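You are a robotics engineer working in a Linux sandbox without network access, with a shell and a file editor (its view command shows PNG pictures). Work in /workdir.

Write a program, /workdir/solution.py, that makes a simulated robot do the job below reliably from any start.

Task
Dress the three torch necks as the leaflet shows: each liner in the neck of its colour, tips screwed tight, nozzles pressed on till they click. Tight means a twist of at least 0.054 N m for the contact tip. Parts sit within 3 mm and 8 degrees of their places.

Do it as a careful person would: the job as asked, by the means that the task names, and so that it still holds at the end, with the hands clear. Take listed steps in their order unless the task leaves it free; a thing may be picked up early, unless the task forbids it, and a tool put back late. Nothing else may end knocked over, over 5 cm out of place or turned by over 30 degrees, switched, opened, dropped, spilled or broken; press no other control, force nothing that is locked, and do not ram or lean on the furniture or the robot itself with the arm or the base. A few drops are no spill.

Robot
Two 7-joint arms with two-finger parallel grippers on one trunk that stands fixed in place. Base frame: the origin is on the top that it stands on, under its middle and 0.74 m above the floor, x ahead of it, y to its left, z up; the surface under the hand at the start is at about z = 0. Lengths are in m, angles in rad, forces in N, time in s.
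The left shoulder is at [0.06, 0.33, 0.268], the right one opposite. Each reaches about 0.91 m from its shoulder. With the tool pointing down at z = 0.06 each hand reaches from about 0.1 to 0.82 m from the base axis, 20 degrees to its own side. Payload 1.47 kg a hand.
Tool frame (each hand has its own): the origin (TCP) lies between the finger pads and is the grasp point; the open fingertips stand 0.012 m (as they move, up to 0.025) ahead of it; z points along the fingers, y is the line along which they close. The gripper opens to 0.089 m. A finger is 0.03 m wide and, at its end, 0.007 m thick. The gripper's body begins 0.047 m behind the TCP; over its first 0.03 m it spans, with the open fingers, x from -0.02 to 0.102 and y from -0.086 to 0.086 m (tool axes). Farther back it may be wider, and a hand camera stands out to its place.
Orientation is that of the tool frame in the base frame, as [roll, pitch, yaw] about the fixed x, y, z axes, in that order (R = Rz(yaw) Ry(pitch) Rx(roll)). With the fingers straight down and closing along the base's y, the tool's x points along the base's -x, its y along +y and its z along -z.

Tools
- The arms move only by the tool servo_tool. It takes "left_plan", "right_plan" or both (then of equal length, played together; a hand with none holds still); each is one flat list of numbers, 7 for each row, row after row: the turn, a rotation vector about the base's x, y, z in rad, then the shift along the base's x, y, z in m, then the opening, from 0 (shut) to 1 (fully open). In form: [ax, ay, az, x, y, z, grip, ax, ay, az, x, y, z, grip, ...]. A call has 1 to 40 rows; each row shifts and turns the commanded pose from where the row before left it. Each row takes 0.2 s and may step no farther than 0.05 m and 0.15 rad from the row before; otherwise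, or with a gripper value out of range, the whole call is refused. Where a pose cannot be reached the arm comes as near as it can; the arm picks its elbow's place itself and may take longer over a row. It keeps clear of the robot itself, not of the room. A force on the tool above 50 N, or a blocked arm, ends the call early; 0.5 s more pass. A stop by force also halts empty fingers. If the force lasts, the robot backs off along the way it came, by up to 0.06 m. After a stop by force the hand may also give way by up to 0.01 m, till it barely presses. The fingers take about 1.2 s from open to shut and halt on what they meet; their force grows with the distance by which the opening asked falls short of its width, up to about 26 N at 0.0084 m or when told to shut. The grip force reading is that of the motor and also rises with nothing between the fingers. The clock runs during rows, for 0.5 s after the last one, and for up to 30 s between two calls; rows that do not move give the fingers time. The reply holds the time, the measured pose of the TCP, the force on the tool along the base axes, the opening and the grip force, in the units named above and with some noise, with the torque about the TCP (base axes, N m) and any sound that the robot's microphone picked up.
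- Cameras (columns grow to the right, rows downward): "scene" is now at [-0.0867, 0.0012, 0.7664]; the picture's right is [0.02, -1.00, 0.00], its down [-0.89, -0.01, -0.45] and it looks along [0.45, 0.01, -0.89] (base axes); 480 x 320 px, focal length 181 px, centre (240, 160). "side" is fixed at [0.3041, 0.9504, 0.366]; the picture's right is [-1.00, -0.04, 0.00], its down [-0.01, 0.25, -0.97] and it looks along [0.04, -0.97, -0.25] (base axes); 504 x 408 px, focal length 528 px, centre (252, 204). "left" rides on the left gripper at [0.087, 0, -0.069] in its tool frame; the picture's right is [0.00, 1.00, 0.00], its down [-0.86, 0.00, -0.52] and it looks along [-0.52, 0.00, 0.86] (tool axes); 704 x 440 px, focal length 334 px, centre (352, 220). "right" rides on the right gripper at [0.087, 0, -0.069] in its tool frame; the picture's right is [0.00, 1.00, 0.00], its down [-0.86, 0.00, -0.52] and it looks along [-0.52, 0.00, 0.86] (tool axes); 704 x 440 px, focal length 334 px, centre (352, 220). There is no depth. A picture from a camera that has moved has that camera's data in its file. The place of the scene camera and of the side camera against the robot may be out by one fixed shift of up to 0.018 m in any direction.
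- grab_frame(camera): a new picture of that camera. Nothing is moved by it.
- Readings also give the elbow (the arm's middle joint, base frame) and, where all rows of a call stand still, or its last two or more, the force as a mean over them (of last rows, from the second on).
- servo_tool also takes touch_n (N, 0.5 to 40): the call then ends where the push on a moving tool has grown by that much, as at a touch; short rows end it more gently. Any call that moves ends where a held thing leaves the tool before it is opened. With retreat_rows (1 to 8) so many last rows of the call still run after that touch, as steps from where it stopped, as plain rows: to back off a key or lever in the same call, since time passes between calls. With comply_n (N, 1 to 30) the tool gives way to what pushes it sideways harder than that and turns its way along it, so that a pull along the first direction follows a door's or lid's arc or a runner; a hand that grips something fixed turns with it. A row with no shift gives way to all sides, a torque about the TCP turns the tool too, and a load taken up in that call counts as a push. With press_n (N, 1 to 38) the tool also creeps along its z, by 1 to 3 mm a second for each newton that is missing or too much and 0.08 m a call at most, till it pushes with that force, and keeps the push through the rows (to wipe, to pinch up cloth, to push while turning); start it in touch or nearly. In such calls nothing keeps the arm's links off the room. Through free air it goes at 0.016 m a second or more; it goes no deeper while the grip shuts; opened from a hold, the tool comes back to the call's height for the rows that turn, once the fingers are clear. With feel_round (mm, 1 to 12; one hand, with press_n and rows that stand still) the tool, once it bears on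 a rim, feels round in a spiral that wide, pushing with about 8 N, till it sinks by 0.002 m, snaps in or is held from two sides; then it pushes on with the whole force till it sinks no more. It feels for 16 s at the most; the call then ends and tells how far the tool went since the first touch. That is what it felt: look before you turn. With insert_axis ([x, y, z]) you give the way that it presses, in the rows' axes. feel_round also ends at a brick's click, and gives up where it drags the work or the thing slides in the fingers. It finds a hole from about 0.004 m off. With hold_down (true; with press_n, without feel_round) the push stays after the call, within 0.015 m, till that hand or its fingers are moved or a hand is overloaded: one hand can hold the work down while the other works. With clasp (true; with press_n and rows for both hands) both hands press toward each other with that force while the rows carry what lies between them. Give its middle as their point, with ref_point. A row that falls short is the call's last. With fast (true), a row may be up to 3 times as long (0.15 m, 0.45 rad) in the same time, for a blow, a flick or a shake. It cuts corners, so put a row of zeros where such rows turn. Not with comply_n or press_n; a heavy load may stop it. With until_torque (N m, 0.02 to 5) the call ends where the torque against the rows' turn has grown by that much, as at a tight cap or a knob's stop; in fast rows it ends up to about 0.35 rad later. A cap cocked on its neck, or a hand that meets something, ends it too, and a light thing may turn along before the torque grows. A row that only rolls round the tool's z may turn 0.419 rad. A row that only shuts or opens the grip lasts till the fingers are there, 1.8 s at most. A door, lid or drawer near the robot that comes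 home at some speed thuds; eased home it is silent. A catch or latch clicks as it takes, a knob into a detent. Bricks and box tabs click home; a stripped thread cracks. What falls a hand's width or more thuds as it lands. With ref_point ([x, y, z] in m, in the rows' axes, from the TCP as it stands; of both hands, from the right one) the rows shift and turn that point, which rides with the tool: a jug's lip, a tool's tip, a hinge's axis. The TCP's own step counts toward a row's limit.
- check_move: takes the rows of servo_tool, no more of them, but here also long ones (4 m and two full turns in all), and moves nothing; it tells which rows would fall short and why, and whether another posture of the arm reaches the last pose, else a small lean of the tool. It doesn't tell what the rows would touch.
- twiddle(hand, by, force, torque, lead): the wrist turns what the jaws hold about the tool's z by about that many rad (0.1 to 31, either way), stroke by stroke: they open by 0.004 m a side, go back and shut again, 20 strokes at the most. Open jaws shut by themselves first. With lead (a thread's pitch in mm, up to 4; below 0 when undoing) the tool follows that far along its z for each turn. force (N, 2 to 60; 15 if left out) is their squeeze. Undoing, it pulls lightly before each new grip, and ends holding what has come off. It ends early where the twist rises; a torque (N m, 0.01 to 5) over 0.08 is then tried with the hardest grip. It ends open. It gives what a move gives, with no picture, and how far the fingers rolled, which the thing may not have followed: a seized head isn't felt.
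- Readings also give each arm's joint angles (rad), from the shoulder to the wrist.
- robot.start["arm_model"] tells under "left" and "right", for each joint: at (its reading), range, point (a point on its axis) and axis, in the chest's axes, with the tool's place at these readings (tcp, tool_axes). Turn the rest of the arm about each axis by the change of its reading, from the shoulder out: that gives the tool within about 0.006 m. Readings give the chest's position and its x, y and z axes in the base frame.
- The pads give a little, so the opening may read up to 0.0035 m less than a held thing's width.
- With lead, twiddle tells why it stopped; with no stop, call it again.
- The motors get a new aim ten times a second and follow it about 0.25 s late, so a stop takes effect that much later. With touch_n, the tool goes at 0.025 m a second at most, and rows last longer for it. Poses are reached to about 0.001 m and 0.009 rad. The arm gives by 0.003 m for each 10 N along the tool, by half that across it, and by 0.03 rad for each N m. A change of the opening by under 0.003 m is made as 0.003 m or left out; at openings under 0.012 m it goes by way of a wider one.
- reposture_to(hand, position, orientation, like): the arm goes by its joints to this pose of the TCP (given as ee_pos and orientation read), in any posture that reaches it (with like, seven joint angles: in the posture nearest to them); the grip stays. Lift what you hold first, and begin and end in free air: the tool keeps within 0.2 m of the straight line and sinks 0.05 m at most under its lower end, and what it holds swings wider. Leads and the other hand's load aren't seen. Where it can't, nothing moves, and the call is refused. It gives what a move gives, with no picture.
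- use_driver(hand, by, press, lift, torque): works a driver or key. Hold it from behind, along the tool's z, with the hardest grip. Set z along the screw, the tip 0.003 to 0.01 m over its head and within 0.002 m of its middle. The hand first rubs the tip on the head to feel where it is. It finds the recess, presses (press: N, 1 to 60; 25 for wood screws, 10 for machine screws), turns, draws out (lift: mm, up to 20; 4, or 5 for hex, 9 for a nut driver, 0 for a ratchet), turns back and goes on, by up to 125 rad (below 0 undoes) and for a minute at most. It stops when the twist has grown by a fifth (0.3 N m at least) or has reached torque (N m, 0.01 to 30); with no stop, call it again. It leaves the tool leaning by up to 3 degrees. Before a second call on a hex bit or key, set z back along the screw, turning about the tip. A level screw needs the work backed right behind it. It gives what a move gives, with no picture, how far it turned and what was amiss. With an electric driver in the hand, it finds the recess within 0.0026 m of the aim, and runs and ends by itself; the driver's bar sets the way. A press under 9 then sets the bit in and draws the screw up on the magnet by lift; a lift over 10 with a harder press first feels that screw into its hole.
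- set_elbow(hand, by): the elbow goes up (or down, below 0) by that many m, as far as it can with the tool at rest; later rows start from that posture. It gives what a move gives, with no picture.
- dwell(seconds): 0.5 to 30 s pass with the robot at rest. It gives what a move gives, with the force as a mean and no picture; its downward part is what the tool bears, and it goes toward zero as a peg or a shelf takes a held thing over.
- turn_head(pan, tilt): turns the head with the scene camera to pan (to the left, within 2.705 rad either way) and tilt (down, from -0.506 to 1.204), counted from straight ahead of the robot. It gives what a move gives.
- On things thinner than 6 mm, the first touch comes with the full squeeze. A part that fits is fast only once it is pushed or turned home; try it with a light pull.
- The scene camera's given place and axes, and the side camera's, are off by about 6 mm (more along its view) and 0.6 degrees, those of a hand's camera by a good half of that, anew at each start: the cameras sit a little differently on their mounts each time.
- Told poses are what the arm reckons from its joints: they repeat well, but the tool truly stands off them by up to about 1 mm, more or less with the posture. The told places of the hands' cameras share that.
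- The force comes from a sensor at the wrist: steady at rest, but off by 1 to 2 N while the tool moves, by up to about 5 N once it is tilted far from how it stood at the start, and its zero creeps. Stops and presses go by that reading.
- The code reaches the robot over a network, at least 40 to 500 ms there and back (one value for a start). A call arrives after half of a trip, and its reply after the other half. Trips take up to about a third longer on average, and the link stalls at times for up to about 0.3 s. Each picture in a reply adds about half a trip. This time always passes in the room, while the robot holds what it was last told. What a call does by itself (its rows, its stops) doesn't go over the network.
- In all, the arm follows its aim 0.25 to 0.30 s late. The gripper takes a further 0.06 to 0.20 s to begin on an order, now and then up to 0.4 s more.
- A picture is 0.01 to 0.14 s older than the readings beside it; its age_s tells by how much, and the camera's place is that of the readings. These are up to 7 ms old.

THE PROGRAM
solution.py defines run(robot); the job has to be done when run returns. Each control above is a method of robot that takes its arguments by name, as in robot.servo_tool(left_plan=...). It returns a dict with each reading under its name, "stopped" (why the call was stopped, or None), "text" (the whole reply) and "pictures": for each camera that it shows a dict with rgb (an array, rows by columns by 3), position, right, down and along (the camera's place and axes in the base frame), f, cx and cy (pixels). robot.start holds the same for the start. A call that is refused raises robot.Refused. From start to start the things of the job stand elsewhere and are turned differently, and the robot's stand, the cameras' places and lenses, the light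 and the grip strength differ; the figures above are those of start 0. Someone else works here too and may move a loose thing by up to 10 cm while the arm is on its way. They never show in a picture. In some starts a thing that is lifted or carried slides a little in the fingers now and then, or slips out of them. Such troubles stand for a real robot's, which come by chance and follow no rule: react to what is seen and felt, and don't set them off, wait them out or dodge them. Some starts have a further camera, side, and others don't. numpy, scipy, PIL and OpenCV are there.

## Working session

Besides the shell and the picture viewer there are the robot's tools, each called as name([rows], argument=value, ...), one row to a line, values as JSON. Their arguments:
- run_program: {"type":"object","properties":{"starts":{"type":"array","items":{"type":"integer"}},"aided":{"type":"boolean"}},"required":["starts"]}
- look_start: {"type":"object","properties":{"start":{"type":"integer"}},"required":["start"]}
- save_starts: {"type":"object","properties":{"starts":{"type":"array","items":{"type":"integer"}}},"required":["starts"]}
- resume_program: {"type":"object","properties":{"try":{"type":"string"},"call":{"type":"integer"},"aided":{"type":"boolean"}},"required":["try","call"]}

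Start 0 reads:
clock: 0.0
left_ee_pos: [0.4161, 0.4873, 0.3248]
left_orientation: [3.142, 0.0, 3.14]
left_ft_force: [0.0, 0.0, 0.0]
left_ft_torque: [0.0, 0.0, 0.0]
left_grip_width: 0.0888
left_gripper_force: 0.0
left_joint angles: [-0.522, -0.307, 0.089, 2.075, 0.028, 1.372, 2.698]
left_elbow: [0.0289, 0.3069, 0.563]
right_ee_pos: [0.4625, 0.0013, 0.3649]
right_orientation: [-3.14, 0.0, -3.14]
right_ft_force: [0.0, 0.0, 0.0]
right_ft_torque: [0.0, 0.0, 0.0]
right_grip_width: 0.0888
right_gripper_force: 0.0
right_joint angles: [0.492, 0.169, 0.225, 1.445, -0.038, 1.531, -2.428]
right_elbow: [0.1431, -0.272, 0.5481]
chest position: [-0.0001, -0.0, 0.268]
chest axes: [[1.0, 0.0, 0.0], [0.0, 1.0, 0.0], [0.0, 0.0, 1.0]]
head pan, tilt: [0.016, 1.107]
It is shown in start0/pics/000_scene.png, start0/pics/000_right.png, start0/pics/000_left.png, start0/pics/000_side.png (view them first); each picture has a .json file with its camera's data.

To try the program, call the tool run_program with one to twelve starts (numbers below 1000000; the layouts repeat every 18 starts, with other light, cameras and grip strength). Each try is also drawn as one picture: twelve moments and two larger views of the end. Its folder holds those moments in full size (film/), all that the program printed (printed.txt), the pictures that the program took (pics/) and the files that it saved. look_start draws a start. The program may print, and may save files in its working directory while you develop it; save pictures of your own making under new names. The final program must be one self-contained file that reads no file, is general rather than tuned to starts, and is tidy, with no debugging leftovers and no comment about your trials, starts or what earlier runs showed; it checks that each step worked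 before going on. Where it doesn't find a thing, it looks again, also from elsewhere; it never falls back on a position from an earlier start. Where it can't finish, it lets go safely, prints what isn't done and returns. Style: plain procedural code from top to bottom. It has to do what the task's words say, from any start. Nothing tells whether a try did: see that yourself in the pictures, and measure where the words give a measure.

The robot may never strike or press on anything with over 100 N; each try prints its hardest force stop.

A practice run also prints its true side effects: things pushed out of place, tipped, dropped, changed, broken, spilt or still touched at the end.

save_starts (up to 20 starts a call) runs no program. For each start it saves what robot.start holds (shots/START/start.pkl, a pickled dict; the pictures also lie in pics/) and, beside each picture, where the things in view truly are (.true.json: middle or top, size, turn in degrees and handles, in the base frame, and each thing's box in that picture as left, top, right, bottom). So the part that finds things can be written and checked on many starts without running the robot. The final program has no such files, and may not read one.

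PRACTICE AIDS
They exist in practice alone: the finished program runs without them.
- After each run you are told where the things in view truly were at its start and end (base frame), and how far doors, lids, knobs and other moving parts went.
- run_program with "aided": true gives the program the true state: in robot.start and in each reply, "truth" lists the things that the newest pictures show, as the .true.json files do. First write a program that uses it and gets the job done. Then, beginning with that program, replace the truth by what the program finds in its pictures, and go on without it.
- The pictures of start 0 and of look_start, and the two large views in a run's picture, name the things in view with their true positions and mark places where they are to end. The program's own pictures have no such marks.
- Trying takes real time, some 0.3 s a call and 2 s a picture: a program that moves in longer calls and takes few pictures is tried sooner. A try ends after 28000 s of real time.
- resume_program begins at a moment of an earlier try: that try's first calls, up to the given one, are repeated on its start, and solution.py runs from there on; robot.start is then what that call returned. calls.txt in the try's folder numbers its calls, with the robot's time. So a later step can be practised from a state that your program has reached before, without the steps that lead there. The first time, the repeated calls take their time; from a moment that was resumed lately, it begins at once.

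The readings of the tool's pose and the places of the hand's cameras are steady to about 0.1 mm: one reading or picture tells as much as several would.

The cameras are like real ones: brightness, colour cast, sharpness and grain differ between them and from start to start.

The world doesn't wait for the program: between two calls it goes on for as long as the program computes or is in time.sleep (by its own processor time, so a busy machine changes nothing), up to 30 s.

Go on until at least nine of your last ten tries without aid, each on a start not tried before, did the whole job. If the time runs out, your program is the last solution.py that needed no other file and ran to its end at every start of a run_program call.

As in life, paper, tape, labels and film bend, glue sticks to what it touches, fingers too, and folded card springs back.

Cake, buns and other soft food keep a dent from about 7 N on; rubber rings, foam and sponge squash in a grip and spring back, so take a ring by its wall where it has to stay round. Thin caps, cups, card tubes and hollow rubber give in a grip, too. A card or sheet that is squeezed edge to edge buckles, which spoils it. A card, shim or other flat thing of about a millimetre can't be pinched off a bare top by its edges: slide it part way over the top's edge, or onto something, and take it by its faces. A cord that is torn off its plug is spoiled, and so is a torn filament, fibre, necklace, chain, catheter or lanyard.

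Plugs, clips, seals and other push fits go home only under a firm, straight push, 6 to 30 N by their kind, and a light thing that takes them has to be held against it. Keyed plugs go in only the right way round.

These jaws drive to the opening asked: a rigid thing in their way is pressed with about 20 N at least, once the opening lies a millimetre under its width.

```bash
cd /workdir; ls -laR . | head -50; for f in start0/pics/*.json; do echo $f; cat $f; echo; done; nproc; free -g; python3 -V; pip list 2>/dev/null
```

```text
.:
total 16
drwxr-xr-x  4 agent agent 4096 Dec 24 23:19 .
drwxr-xr-x 22 root  root  4096 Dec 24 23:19 ..
drwxr-xr-x  2 agent agent 4096 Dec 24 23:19 pics
drwxr-xr-x  3 agent agent 4096 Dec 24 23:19 start0

./pics:
total 8
drwxr-xr-x 2 agent agent 4096 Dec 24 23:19 .
drwxr-xr-x 4 agent agent 4096 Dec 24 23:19 ..

./start0:
total 12
drwxr-xr-x 3 agent agent 4096 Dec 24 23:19 .
drwxr-xr-x 4 agent agent 4096 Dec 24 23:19 ..
drwxr-xr-x 2 agent agent 4096 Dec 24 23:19 pics

./start0/pics:
total 1444
drwxr-xr-x 2 agent agent   4096 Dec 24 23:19 .
drwxr-xr-x 3 agent agent   4096 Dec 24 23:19 ..
-rw-r--r-- 1 agent agent    195 Jan  1  1970 000_left.json
-rw-r--r-- 1 agent agent 469654 Jan  1  1970 000_left.png
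-rw-r--r-- 1 agent agent    192 Jan  1  1970 000_right.json
-rw-r--r-- 1 agent agent 404741 Jan  1  1970 000_right.png
-rw-r--r-- 1 agent agent    199 Jan  1  1970 000_scene.json
-rw-r--r-- 1 agent agent 230828 Jan  1  1970 000_scene.png
-rw-r--r-- 1 agent agent    198 Jan  1  1970 000_side.json
-rw-r--r-- 1 agent agent 343779 Jan  1  1970 000_side.png
start0/pics/000_left.json
{"position": [0.3286, 0.4875, 0.3944], "right": [0.0019, 1.0, 0.0011], "down": [0.8553, -0.0021, 0.5181], "along": [0.5181, -0.0001, -0.8553], "f": 333.6, "cx": 352.0, "cy": 220.0, "age_s": 0.07}
start0/pics/000_right.json
{"position": [0.3762, 0.0017, 0.4346], "right": [-0.0013, 1.0, -0.0003], "down": [0.856, 0.0012, 0.517], "along": [0.517, 0.0005, -0.856], "f": 333.6, "cx": 352.0, "cy": 220.0, "age_s": 0.076}
start0/pics/000_scene.json
{"position": [-0.0867, 0.0012, 0.7664], "right": [0.0163, -0.9999, 0.0], "down": [-0.8939, -0.0146, -0.4479], "along": [0.4479, 0.0073, -0.8941], "f": 181.0, "cx": 240.0, "cy": 160.0, "age_s": 0.071}
start0/pics/000_side.json
{"position": [0.3041, 0.9504, 0.366], "right": [-0.9993, -0.0385, 0.0], "down": [-0.0097, 0.2527, -0.9675], "along": [0.0372, -0.9668, -0.2529], "f": 527.5, "cx": 252.0, "cy": 204.0, "age_s": 0.065}
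2
               total        used        free      shared  buff/cache   available
Mem:               3           0           3           0           0           3
Swap:              0           0           0
Python 3.13.15
```

View /workdir/start0/pics/000_scene.png

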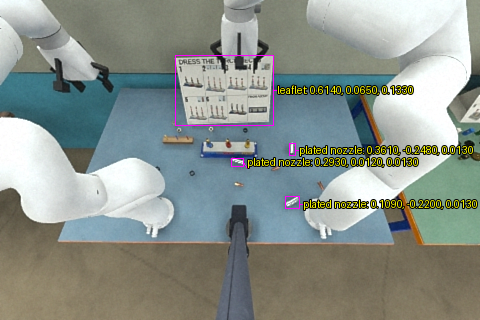

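View /workdir/start0/pics/000_right.png

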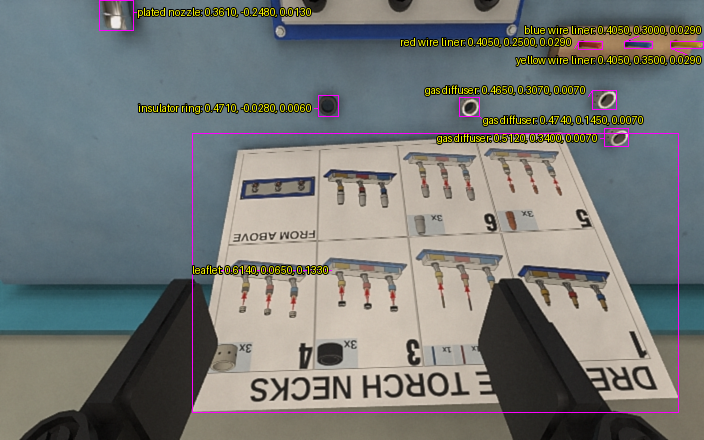

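View /workdir/start0/pics/000_left.png

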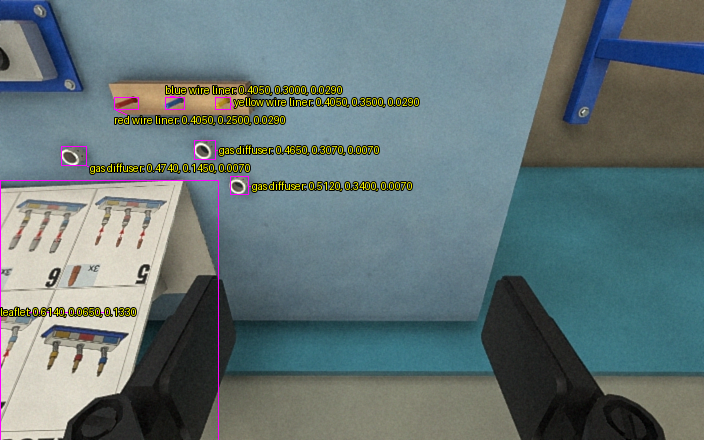

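View /workdir/start0/pics/000_side.png

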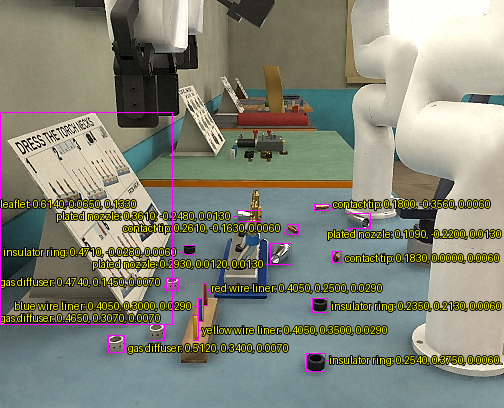

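save_starts(starts=[0,1,2,3,4,5,6,7,8,9,10,11,12,13,14,15,16,17])

```text
shots/0: start.pkl, pics/000_scene.true.json, pics/000_right.true.json, pics/000_left.true.json, pics/000_side.true.json
shots/1: start.pkl, pics/000_scene.true.json, pics/000_right.true.json, pics/000_left.true.json, pics/000_side.true.json
shots/2: start.pkl, pics/000_scene.true.json, pics/000_right.true.json, pics/000_left.true.json, pics/000_side.true.json
shots/3: start.pkl, pics/000_scene.true.json, pics/000_right.true.json, pics/000_left.true.json, pics/000_side.true.json
shots/4: start.pkl, pics/000_scene.true.json, pics/000_right.true.json, pics/000_left.true.json, pics/000_side.true.json
shots/5: start.pkl, pics/000_scene.true.json, pics/000_right.true.json, pics/000_left.true.json, pics/000_side.true.json
shots/6: start.pkl, pics/000_scene.true.json, pics/000_right.true.json, pics/000_left.true.json, pics/000_side.true.json
shots/7: start.pkl, pics/000_scene.true.json, pics/000_right.true.json, pics/000_left.true.json, pics/000_side.true.json
shots/8: start.pkl, pics/000_scene.true.json, pics/000_right.true.json, pics/000_left.true.json, pics/000_side.true.json
shots/9: start.pkl, pics/000_scene.true.json, pics/000_right.true.json, pics/000_left.true.json, pics/000_side.true.json
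shots/10: start.pkl, pics/000_scene.true.json, pics/000_right.true.json, pics/000_left.true.json, pics/000_side.true.json
shots/11: start.pkl, pics/000_scene.true.json, pics/000_right.true.json, pics/000_left.true.json, pics/000_side.true.json
shots/12: start.pkl, pics/000_scene.true.json, pics/000_right.true.json, pics/000_left.true.json, pics/000_side.true.json
shots/13: start.pkl, pics/000_scene.true.json, pics/000_right.true.json, pics/000_left.true.json, pics/000_side.true.json
shots/14: start.pkl, pics/000_scene.true.json, pics/000_right.true.json, pics/000_left.true.json, pics/000_side.true.json
shots/15: start.pkl, pics/000_scene.true.json, pics/000_right.true.json, pics/000_left.true.json, pics/000_side.true.json
shots/16: start.pkl, pics/000_scene.true.json, pics/000_right.true.json, pics/000_left.true.json, pics/000_side.true.json
shots/17: start.pkl, pics/000_scene.true.json, pics/000_right.true.json, pics/000_left.true.json, pics/000_side.true.json
```

```bash
cd /workdir; ls shots shots/0 shots/0/pics; for f in shots/0/pics/*.true.json; do echo $f; cat $f; echo; done; python3 -c "
import numpy, scipy, cv2, PIL; print(numpy.__version__, scipy.__version__, cv2.__version__, PIL.__version__)"
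```

```text
shots:
0
1
10
11
12
13
14
15
16
17
2
3
4
5
6
7
8
9

shots/0:
pics
start.pkl

shots/0/pics:
000_left.json
000_left.png
000_left.true.json
000_right.json
000_right.png
000_right.true.json
000_scene.json
000_scene.png
000_scene.true.json
000_side.json
000_side.png
000_side.true.json
shots/0/pics/000_left.true.json
{"time_s": 0.0, "things": [{"name": "blue wire liner", "centre": [0.405, 0.3, 0.029], "size": [0.005, 0.005, 0.05], "yaw": -90.0, "tilt": 0, "foot_top_z": [0.004, 0.054], "box": [165, 97, 184, 109]}, {"name": "insulator ring", "centre": [0.471, -0.028, 0.006], "size": [0.023, 0.023, 0.012], "yaw": 171.0, "tilt": 0, "foot_top_z": [0.0, 0.012]}, {"name": "gas diffuser", "centre": [0.512, 0.34, 0.007], "size": [0.02, 0.02, 0.014], "yaw": 4.0, "tilt": 0, "foot_top_z": [0.0, 0.014], "box": [230, 176, 248, 194]}, {"name": "red wire liner", "centre": [0.405, 0.25, 0.029], "size": [0.005, 0.005, 0.05], "yaw": -90.0, "tilt": 0, "foot_top_z": [0.004, 0.054], "box": [114, 97, 138, 109]}, {"name": "insulator ring", "centre": [0.235, 0.213, 0.006], "size": [0.023, 0.023, 0.012], "yaw": 19.0, "tilt": 0, "foot_top_z": [0.0, 0.012]}, {"name": "gas diffuser", "centre": [0.465, 0.307, 0.007], "size": [0.02, 0.02, 0.014], "yaw": 158.0, "tilt": 0, "foot_top_z": [0.0, 0.014], "box": [194, 140, 215, 159]}, {"name": "yellow wire liner", "centre": [0.405, 0.35, 0.029], "size": [0.005, 0.005, 0.05], "yaw": -90.0, "tilt": 0, "foot_top_z": [0.004, 0.054], "box": [215, 97, 230, 109]}, {"name": "insulator ring", "centre": [0.254, 0.375, 0.006], "size": [0.023, 0.023, 0.012], "yaw": 44.0, "tilt": 0, "foot_top_z": [0.0, 0.012]}, {"name": "gas diffuser", "centre": [0.474, 0.145, 0.007], "size": [0.02, 0.02, 0.014], "yaw": 175.0, "tilt": 0, "foot_top_z": [0.0, 0.014], "box": [61, 146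, 86, 165]}, {"name": "contact tip", "centre": [0.183, 0.0, 0.006], "size": [0.012, 0.014, 0.037], "yaw": -104.0, "tilt": 91, "foot_top_z": [0.0, 0.013]}, {"name": "plated nozzle", "centre": [0.361, -0.248, 0.013], "size": [0.026, 0.026, 0.054], "yaw": 172.0, "tilt": 90, "foot_top_z": [0.0, 0.026]}, {"name": "contact tip", "centre": [0.261, -0.163, 0.006], "size": [0.012, 0.014, 0.037], "yaw": 114.0, "tilt": 91, "foot_top_z": [0.0, 0.013]}, {"name": "plated nozzle", "centre": [0.109, -0.22, 0.013], "size": [0.026, 0.026, 0.054], "yaw": -59.0, "tilt": 90, "foot_top_z": [0.0, 0.026]}, {"name": "contact tip", "centre": [0.18, -0.356, 0.006], "size": [0.012, 0.014, 0.037], "yaw": -160.0, "tilt": 91, "foot_top_z": [0.0, 0.013]}, {"name": "plated nozzle", "centre": [0.293, 0.012, 0.013], "size": [0.026, 0.026, 0.054], "yaw": 71.0, "tilt": 90, "foot_top_z": [0.0, 0.026]}, {"name": "leaflet", "centre": [0.614, 0.065, 0.133], "size": [0.42, 0.193, 0.265], "yaw": -87.0, "tilt": 0, "foot_top_z": [0.0, 0.265], "box": [0, 180, 218, 440]}]}
shots/0/pics/000_right.true.json
{"time_s": 0.0, "things": [{"name": "blue wire liner", "centre": [0.405, 0.3, 0.029], "size": [0.005, 0.005, 0.05], "yaw": -90.0, "tilt": 0, "foot_top_z": [0.004, 0.054], "box": [624, 41, 652, 48]}, {"name": "insulator ring", "centre": [0.471, -0.028, 0.006], "size": [0.023, 0.023, 0.012], "yaw": 171.0, "tilt": 0, "foot_top_z": [0.0, 0.012], "box": [318, 95, 338, 116]}, {"name": "gas diffuser", "centre": [0.512, 0.34, 0.007], "size": [0.02, 0.02, 0.014], "yaw": 4.0, "tilt": 0, "foot_top_z": [0.0, 0.014], "box": [604, 128, 628, 146]}, {"name": "red wire liner", "centre": [0.405, 0.25, 0.029], "size": [0.005, 0.005, 0.05], "yaw": -90.0, "tilt": 0, "foot_top_z": [0.004, 0.054], "box": [578, 41, 602, 49]}, {"name": "insulator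 ring", "centre": [0.235, 0.213, 0.006], "size": [0.023, 0.023, 0.012], "yaw": 19.0, "tilt": 0, "foot_top_z": [0.0, 0.012]}, {"name": "gas diffuser", "centre": [0.465, 0.307, 0.007], "size": [0.02, 0.02, 0.014], "yaw": 158.0, "tilt": 0, "foot_top_z": [0.0, 0.014], "box": [592, 90, 616, 109]}, {"name": "yellow wire liner", "centre": [0.405, 0.35, 0.029], "size": [0.005, 0.005, 0.05], "yaw": -90.0, "tilt": 0, "foot_top_z": [0.004, 0.054], "box": [670, 41, 703, 48]}, {"name": "insulator ring", "centre": [0.254, 0.375, 0.006], "size": [0.023, 0.023, 0.012], "yaw": 44.0, "tilt": 0, "foot_top_z": [0.0, 0.012]}, {"name": "gas diffuser", "centre": [0.474, 0.145, 0.007], "size": [0.02, 0.02, 0.014], "yaw": 175.0, "tilt": 0, "foot_top_z": [0.0, 0.014], "box": [459, 97, 479, 116]}, {"name": "contact tip", "centre": [0.183, 0.0, 0.006], "size": [0.012, 0.014, 0.037], "yaw": -104.0, "tilt": 91, "foot_top_z": [0.0, 0.013]}, {"name": "plated nozzle", "centre": [0.361, -0.248, 0.013], "size": [0.026, 0.026, 0.054], "yaw": 172.0, "tilt": 90, "foot_top_z": [0.0, 0.026], "box": [99, 0, 133, 30]}, {"name": "contact tip", "centre": [0.261, -0.163, 0.006], "size": [0.012, 0.014, 0.037], "yaw": 114.0, "tilt": 91, "foot_top_z": [0.0, 0.013]}, {"name": "plated nozzle", "centre": [0.109, -0.22, 0.013], "size": [0.026, 0.026, 0.054], "yaw": -59.0, "tilt": 90, "foot_top_z": [0.0, 0.026]}, {"name": "contact tip", "centre": [0.18, -0.356, 0.006], "size": [0.012, 0.014, 0.037], "yaw": -160.0, "tilt": 91, "foot_top_z": [0.0, 0.013]}, {"name": "plated nozzle", "centre": [0.293, 0.012, 0.013], "size": [0.026, 0.026, 0.054], "yaw": 71.0, "tilt": 90, "foot_top_z": [0.0, 0.026]}, {"name": "leaflet", "centre": [0.614, 0.065, 0.133], "size": [0.42, 0.193, 0.265], "yaw": -87.0, "tilt": 0, "foot_top_z": [0.0, 0.265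], "box": [192, 133, 678, 412]}]}
shots/0/pics/000_scene.true.json
{"time_s": 0.0, "things": [{"name": "blue wire liner", "centre": [0.405, 0.3, 0.029], "size": [0.005, 0.005, 0.05], "yaw": -90.0, "tilt": 0, "foot_top_z": [0.004, 0.054]}, {"name": "insulator ring", "centre": [0.471, -0.028, 0.006], "size": [0.023, 0.023, 0.012], "yaw": 171.0, "tilt": 0, "foot_top_z": [0.0, 0.012]}, {"name": "gas diffuser", "centre": [0.512, 0.34, 0.007], "size": [0.02, 0.02, 0.014], "yaw": 4.0, "tilt": 0, "foot_top_z": [0.0, 0.014]}, {"name": "red wire liner", "centre": [0.405, 0.25, 0.029], "size": [0.005, 0.005, 0.05], "yaw": -90.0, "tilt": 0, "foot_top_z": [0.004, 0.054]}, {"name": "insulator ring", "centre": [0.235, 0.213, 0.006], "size": [0.023, 0.023, 0.012], "yaw": 19.0, "tilt": 0, "foot_top_z": [0.0, 0.012]}, {"name": "gas diffuser", "centre": [0.465, 0.307, 0.007], "size": [0.02, 0.02, 0.014], "yaw": 158.0, "tilt": 0, "foot_top_z": [0.0, 0.014]}, {"name": "yellow wire liner", "centre": [0.405, 0.35, 0.029], "size": [0.005, 0.005, 0.05], "yaw": -90.0, "tilt": 0, "foot_top_z": [0.004, 0.054]}, {"name": "insulator ring", "centre": [0.254, 0.375, 0.006], "size": [0.023, 0.023, 0.012], "yaw": 44.0, "tilt": 0, "foot_top_z": [0.0, 0.012]}, {"name": "gas diffuser", "centre": [0.474, 0.145, 0.007], "size": [0.02, 0.02, 0.014], "yaw": 175.0, "tilt": 0, "foot_top_z": [0.0, 0.014]}, {"name": "contact tip", "centre": [0.183, 0.0, 0.006], "size": [0.012, 0.014, 0.037], "yaw": -104.0, "tilt": 91, "foot_top_z": [0.0, 0.013]}, {"name": "plated nozzle", "centre": [0.361, -0.248, 0.013], "size": [0.026, 0.026, 0.054], "yaw": 172.0, "tilt": 90, "foot_top_z": [0.0, 0.026], "box": [289, 143, 295, 155]}, {"name": "contact tip", "centre": [0.261, -0.163, 0.006], "size": [0.012, 0.014, 0.037], "yaw": 114.0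, "tilt": 91, "foot_top_z": [0.0, 0.013]}, {"name": "plated nozzle", "centre": [0.109, -0.22, 0.013], "size": [0.026, 0.026, 0.054], "yaw": -59.0, "tilt": 90, "foot_top_z": [0.0, 0.026], "box": [285, 196, 299, 208]}, {"name": "contact tip", "centre": [0.18, -0.356, 0.006], "size": [0.012, 0.014, 0.037], "yaw": -160.0, "tilt": 91, "foot_top_z": [0.0, 0.013]}, {"name": "plated nozzle", "centre": [0.293, 0.012, 0.013], "size": [0.026, 0.026, 0.054], "yaw": 71.0, "tilt": 90, "foot_top_z": [0.0, 0.026], "box": [231, 158, 243, 166]}, {"name": "leaflet", "centre": [0.614, 0.065, 0.133], "size": [0.42, 0.193, 0.265], "yaw": -87.0, "tilt": 0, "foot_top_z": [0.0, 0.265], "box": [175, 55, 273, 125]}]}
shots/0/pics/000_side.true.json
{"time_s": 0.0, "things": [{"name": "blue wire liner", "centre": [0.405, 0.3, 0.029], "size": [0.005, 0.005, 0.05], "yaw": -90.0, "tilt": 0, "foot_top_z": [0.004, 0.054], "box": [198, 298, 203, 321]}, {"name": "insulator ring", "centre": [0.471, -0.028, 0.006], "size": [0.023, 0.023, 0.012], "yaw": 171.0, "tilt": 0, "foot_top_z": [0.0, 0.012], "box": [183, 245, 195, 254]}, {"name": "gas diffuser", "centre": [0.512, 0.34, 0.007], "size": [0.02, 0.02, 0.014], "yaw": 4.0, "tilt": 0, "foot_top_z": [0.0, 0.014], "box": [108, 335, 124, 352]}, {"name": "red wire liner", "centre": [0.405, 0.25, 0.029], "size": [0.005, 0.005, 0.05], "yaw": -90.0, "tilt": 0, "foot_top_z": [0.004, 0.054], "box": [203, 283, 207, 305]}, {"name": "insulator ring", "centre": [0.235, 0.213, 0.006], "size": [0.023, 0.023, 0.012], "yaw": 19.0, "tilt": 0, "foot_top_z": [0.0, 0.012], "box": [312, 298, 327, 312]}, {"name": "gas diffuser", "centre": [0.465, 0.307, 0.007], "size": [0.02, 0.02, 0.014], "yaw": 158.0, "tilt": 0, "foot_top_z": [0.0, 0.014], "box": [149, 324, 164, 340]}, {"name":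 "yellow wire liner", "centre": [0.405, 0.35, 0.029], "size": [0.005, 0.005, 0.05], "yaw": -90.0, "tilt": 0, "foot_top_z": [0.004, 0.054], "box": [193, 315, 198, 340]}, {"name": "insulator ring", "centre": [0.254, 0.375, 0.006], "size": [0.023, 0.023, 0.012], "yaw": 44.0, "tilt": 0, "foot_top_z": [0.0, 0.012], "box": [306, 353, 325, 371]}, {"name": "gas diffuser", "centre": [0.474, 0.145, 0.007], "size": [0.02, 0.02, 0.014], "yaw": 175.0, "tilt": 0, "foot_top_z": [0.0, 0.014], "box": [166, 278, 178, 290]}, {"name": "contact tip", "centre": [0.183, 0.0, 0.006], "size": [0.012, 0.014, 0.037], "yaw": -104.0, "tilt": 91, "foot_top_z": [0.0, 0.013], "box": [332, 251, 341, 262]}, {"name": "plated nozzle", "centre": [0.361, -0.248, 0.013], "size": [0.026, 0.026, 0.054], "yaw": 172.0, "tilt": 90, "foot_top_z": [0.0, 0.026], "box": [237, 210, 261, 221]}, {"name": "contact tip", "centre": [0.261, -0.163, 0.006], "size": [0.012, 0.014, 0.037], "yaw": 114.0, "tilt": 91, "foot_top_z": [0.0, 0.013], "box": [287, 224, 298, 234]}, {"name": "plated nozzle", "centre": [0.109, -0.22, 0.013], "size": [0.026, 0.026, 0.054], "yaw": -59.0, "tilt": 90, "foot_top_z": [0.0, 0.026], "box": [347, 213, 370, 228]}, {"name": "contact tip", "centre": [0.18, -0.356, 0.006], "size": [0.012, 0.014, 0.037], "yaw": -160.0, "tilt": 91, "foot_top_z": [0.0, 0.013], "box": [314, 204, 329, 210]}, {"name": "plated nozzle", "centre": [0.293, 0.012, 0.013], "size": [0.026, 0.026, 0.054], "yaw": 71.0, "tilt": 90, "foot_top_z": [0.0, 0.026], "box": [270, 243, 291, 264]}, {"name": "leaflet", "centre": [0.614, 0.065, 0.133], "size": [0.42, 0.193, 0.265], "yaw": -87.0, "tilt": 0, "foot_top_z": [0.0, 0.265], "box": [0, 112, 172, 324]}]}
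2.3.5 1.16.1 4.12.0 12.3.0
```

```bash
cd /workdir; mkdir -p dev v; cat > dev/a.py <<'E'
import json,pickle,numpy as np
from PIL import Image
import pprint
s=pickle.load(open('shots/0/start.pkl','rb'))
for k,v in s.items():
    if k=='pictures': print(k,{c:list(p.keys()) for c,p in v.items()})
    else: print(k, v)
ims=[]
for i in range(18):
    s=pickle.load(open(f'shots/{i}/start.pkl','rb'))
    ims.append(s['pictures']['scene']['rgb'])
    print(i,list(s['pictures']),np.round(s['left_ee_pos'],3),np.round(s['right_ee_pos'],3),s['pictures']['scene']['f'],s['pictures']['left']['f'],s['pictures']['scene']['position'], s['chest position'])
for k in range(2):
    rows=[np.hstack([im[20:270,40:440] for im in ims[9*k+3*r:9*k+3*r+3]]) for r in range(3)]
    Image.fromarray(np.vstack(rows)).resize((1800,1125),Image.LANCZOS).save(f'v/scenes{k}.png')
E
python3 dev/a.py
```

```text
stopped None
text clock: 0.0
left_ee_pos: [0.4161, 0.4873, 0.3248]
left_orientation: [3.142, 0.0, 3.14]
left_ft_force: [0.0, 0.0, 0.0]
left_ft_torque: [0.0, 0.0, 0.0]
left_grip_width: 0.0888
left_gripper_force: 0.0
left_joint angles: [-0.522, -0.307, 0.089, 2.075, 0.028, 1.372, 2.698]
left_elbow: [0.0289, 0.3069, 0.563]
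right_ee_pos: [0.4625, 0.0013, 0.3649]
right_orientation: [-3.14, 0.0, -3.14]
right_ft_force: [0.0, 0.0, 0.0]
right_ft_torque: [0.0, 0.0, 0.0]
right_grip_width: 0.0888
right_gripper_force: 0.0
right_joint angles: [0.492, 0.169, 0.225, 1.445, -0.038, 1.531, -2.428]
right_elbow: [0.1431, -0.272, 0.5481]
chest position: [-0.0001, -0.0, 0.268]
chest axes: [[1.0, 0.0, 0.0], [0.0, 1.0, 0.0], [0.0, 0.0, 1.0]]
head pan, tilt: [0.016, 1.107]
clock 0.0
left_ee_pos [0.4161, 0.4873, 0.3248]
left_orientation [3.142, 0.0, 3.14]
left_ft_force [0.0, 0.0, 0.0]
left_ft_torque [0.0, 0.0, 0.0]
left_grip_width 0.0888
left_gripper_force 0.0
left_joint angles [-0.522, -0.307, 0.089, 2.075, 0.028, 1.372, 2.698]
left_elbow [0.0289, 0.3069, 0.563]
right_ee_pos [0.4625, 0.0013, 0.3649]
right_orientation [-3.14, 0.0, -3.14]
right_ft_force [0.0, 0.0, 0.0]
right_ft_torque [0.0, 0.0, 0.0]
right_grip_width 0.0888
right_gripper_force 0.0
right_joint angles [0.492, 0.169, 0.225, 1.445, -0.038, 1.531, -2.428]
right_elbow [0.1431, -0.272, 0.5481]
chest position [-0.0001, -0.0, 0.268]
chest axes [[1.0, 0.0, 0.0], [0.0, 1.0, 0.0], [0.0, 0.0, 1.0]]
head pan, tilt [0.016, 1.107]
pictures {'scene': ['position', 'right', 'down', 'along', 'f', 'cx', 'cy', 'age_s', 'rgb'], 'right': ['position', 'right', 'down', 'along', 'f', 'cx', 'cy', 'age_s', 'rgb'], 'left': ['position', 'right', 'down', 'along', 'f', 'cx', 'cy', 'age_s', 'rgb'], 'side': ['position', 'right', 'down', 'along', 'f', 'cx', 'cy', 'age_s', 'rgb']}
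arm_model {'left': {'at': [-0.5215, -0.30665, 0.08936, 2.07467, 0.02758, 1.37165, 2.69776], 'range': [[-3.05433, 3.05433], [-2.02458, 2.05949], [-3.05433, 3.05433], [-0.05236, 3.15905], [-3.05433, 3.05433], [-1.65806, 3.10669], [-3.05433, 3.05433]], 'point': [[0.06, 0.33, 0.0], [0.06, 0.33, 0.0], [-0.0167, 0.2859, 0.2794], [0.0289, 0.3067, 0.2952], [0.3472, 0.4548, 0.3036], [0.3472, 0.4548, 0.3036], [0.4159, 0.4874, 0.2067]], 'axis': [[0.0, 0.0, -1.0], [-0.4982, 0.8671, 0.0], [0.2617, 0.1504, -0.9534], [-0.4224, 0.906, 0.027], [-0.8863, -0.4191, 0.1971], [-0.4275, 0.904, -0.0001], [-0.0008, -0.0003, 1.0]], 'slides': [False, False, False, False, False, False, False], 'tcp': [0.4161, 0.4874, 0.0569], 'tool_axes': [[-1.0, 0.0022, -0.0008], [0.0022, 1.0, 0.0003], [0.0008, 0.0003, -1.0]]}, 'right': {'at': [0.49166, 0.16965, 0.22497, 1.44566, -0.03822, 1.53118, -2.42775], 'range': [[-3.05433, 3.05433], [-2.02458, 2.05949], [-3.05433, 3.05433], [-0.05236, 3.15905], [-3.05433, 3.05433], [-1.65806, 3.10669], [-3.05433, 3.05433]], 'point': [[0.06, -0.33, 0.0], [0.06, -0.33, 0.0], [0.1036, -0.3066, 0.2888], [0.1426, -0.2725, 0.2802], [0.4052, -0.0483, 0.3438], [0.4052, -0.0483, 0.3438], [0.4626, 0.0015, 0.2467]], 'axis': [[0.0, 0.0, 1.0], [-0.4722, 0.8815, 0.0], [0.1489, 0.0797, 0.9856], [-0.6541, 0.7555, 0.0377], [0.7544, 0.6552, -0.0403], [-0.6557, 0.755, -0.0005], [-0.0003, -0.0009, -1.0]], 'slides': [False, False, False, False, False, False, False], 'tcp': [0.4625, 0.0013, 0.0969], 'tool_axes': [[-1.0, -0.0012, 0.0003], [-0.0012, 1.0, -0.0009], [-0.0003, -0.0009, -1.0]]}}
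0 ['scene', 'right', 'left', 'side'] [0.416 0.487 0.325] [0.462 0.001 0.365] 181.0 333.6 [-0.0867  0.0012  0.7664] [-0.0001, -0.0, 0.268]
1 ['scene', 'right', 'left', 'side'] [0.378 0.105 0.314] [ 0.316 -0.233  0.38 ] 189.8 333.6 [-0.0929 -0.004   0.7617] [-0.0, 0.0001, 0.268]
2 ['scene', 'right', 'left', 'side'] [0.338 0.316 0.387] [0.463 0.002 0.306] 221.8 333.6 [-0.0979  0.0076  0.7586] [0.0001, 0.0001, 0.268]
3 ['scene', 'right', 'left', 'side'] [0.408 0.311 0.377] [ 0.372 -0.123  0.336] 207.6 333.6 [-0.0881 -0.0043  0.7654] [-0.0001, 0.0002, 0.268]
4 ['scene', 'right', 'left', 'side'] [0.331 0.209 0.386] [ 0.379 -0.1    0.364] 241.8 333.6 [-0.0876 -0.0127  0.7665] [0.0, -0.0001, 0.2678]
5 ['scene', 'right', 'left', 'side'] [0.38  0.264 0.37 ] [ 0.377 -0.106  0.324] 209.6 333.6 [-0.0854 -0.0101  0.768 ] [-0.0001, 0.0001, 0.2679]
6 ['scene', 'right', 'left', 'side'] [0.378 0.103 0.317] [ 0.4   -0.233  0.337] 199.8 333.6 [-0.092  -0.0307  0.7674] [0.0, -0.0001, 0.268]
7 ['scene', 'right', 'left', 'side'] [0.395 0.242 0.334] [ 0.457 -0.078  0.395] 201.3 333.6 [-8.810e-02 -5.000e-04  7.653e-01] [0.0003, 0.0001, 0.2679]
8 ['scene', 'right', 'left', 'side'] [0.36  0.152 0.321] [ 0.37  -0.127  0.386] 237.1 333.6 [-0.0831 -0.0055  0.7695] [-0.0001, 0.0, 0.268]
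9 ['scene', 'right', 'left', 'side'] [0.401 0.231 0.306] [ 0.375 -0.112  0.376] 205.0 333.6 [-0.0845 -0.0128  0.7691] [0.0001, 0.0002, 0.268]
10 ['scene', 'right', 'left', 'side'] [0.347 0.306 0.384] [ 0.319 -0.024  0.375] 199.3 333.6 [-0.0833 -0.001   0.7693] [0.0, 0.0002, 0.268]
11 ['scene', 'right', 'left', 'side'] [0.404 0.225 0.318] [ 0.36  -0.155  0.326] 188.9 333.6 [-0.1024 -0.0292  0.76  ] [0.0, 0.0001, 0.2681]
12 ['scene', 'right', 'left', 'side'] [0.372 0.275 0.333] [ 0.37  -0.127  0.399] 186.8 333.6 [-0.0845  0.0084  0.7686] [0.0001, -0.0001, 0.2678]
13 ['scene', 'right', 'left', 'side'] [0.364 0.145 0.36 ] [ 0.351 -0.174  0.359] 245.4 333.6 [-0.0895 -0.007   0.7644] [0.0001, -0.0, 0.2678]
14 ['scene', 'right', 'left', 'side'] [0.367 0.379 0.398] [ 0.462 -0.026  0.388] 214.1 333.6 [-0.091  -0.0085  0.7634] [-0.0002, 0.0001, 0.2681]
15 ['scene', 'right', 'left', 'side'] [0.372 0.122 0.376] [ 0.358 -0.158  0.377] 225.5 333.6 [-0.0913 -0.0192  0.7648] [0.0001, -0.0001, 0.2679]
16 ['scene', 'right', 'left', 'side'] [0.327 0.326 0.361] [ 0.461 -0.038  0.341] 202.9 333.6 [-0.0892  0.0133  0.7653] [0.0001, -0.0002, 0.268]
17 ['scene', 'right', 'left', 'side'] [0.429 0.176 0.303] [ 0.355 -0.167  0.326] 205.9 333.6 [-0.0843 -0.0189  0.7704] [0.0001, 0.0, 0.2682]
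```

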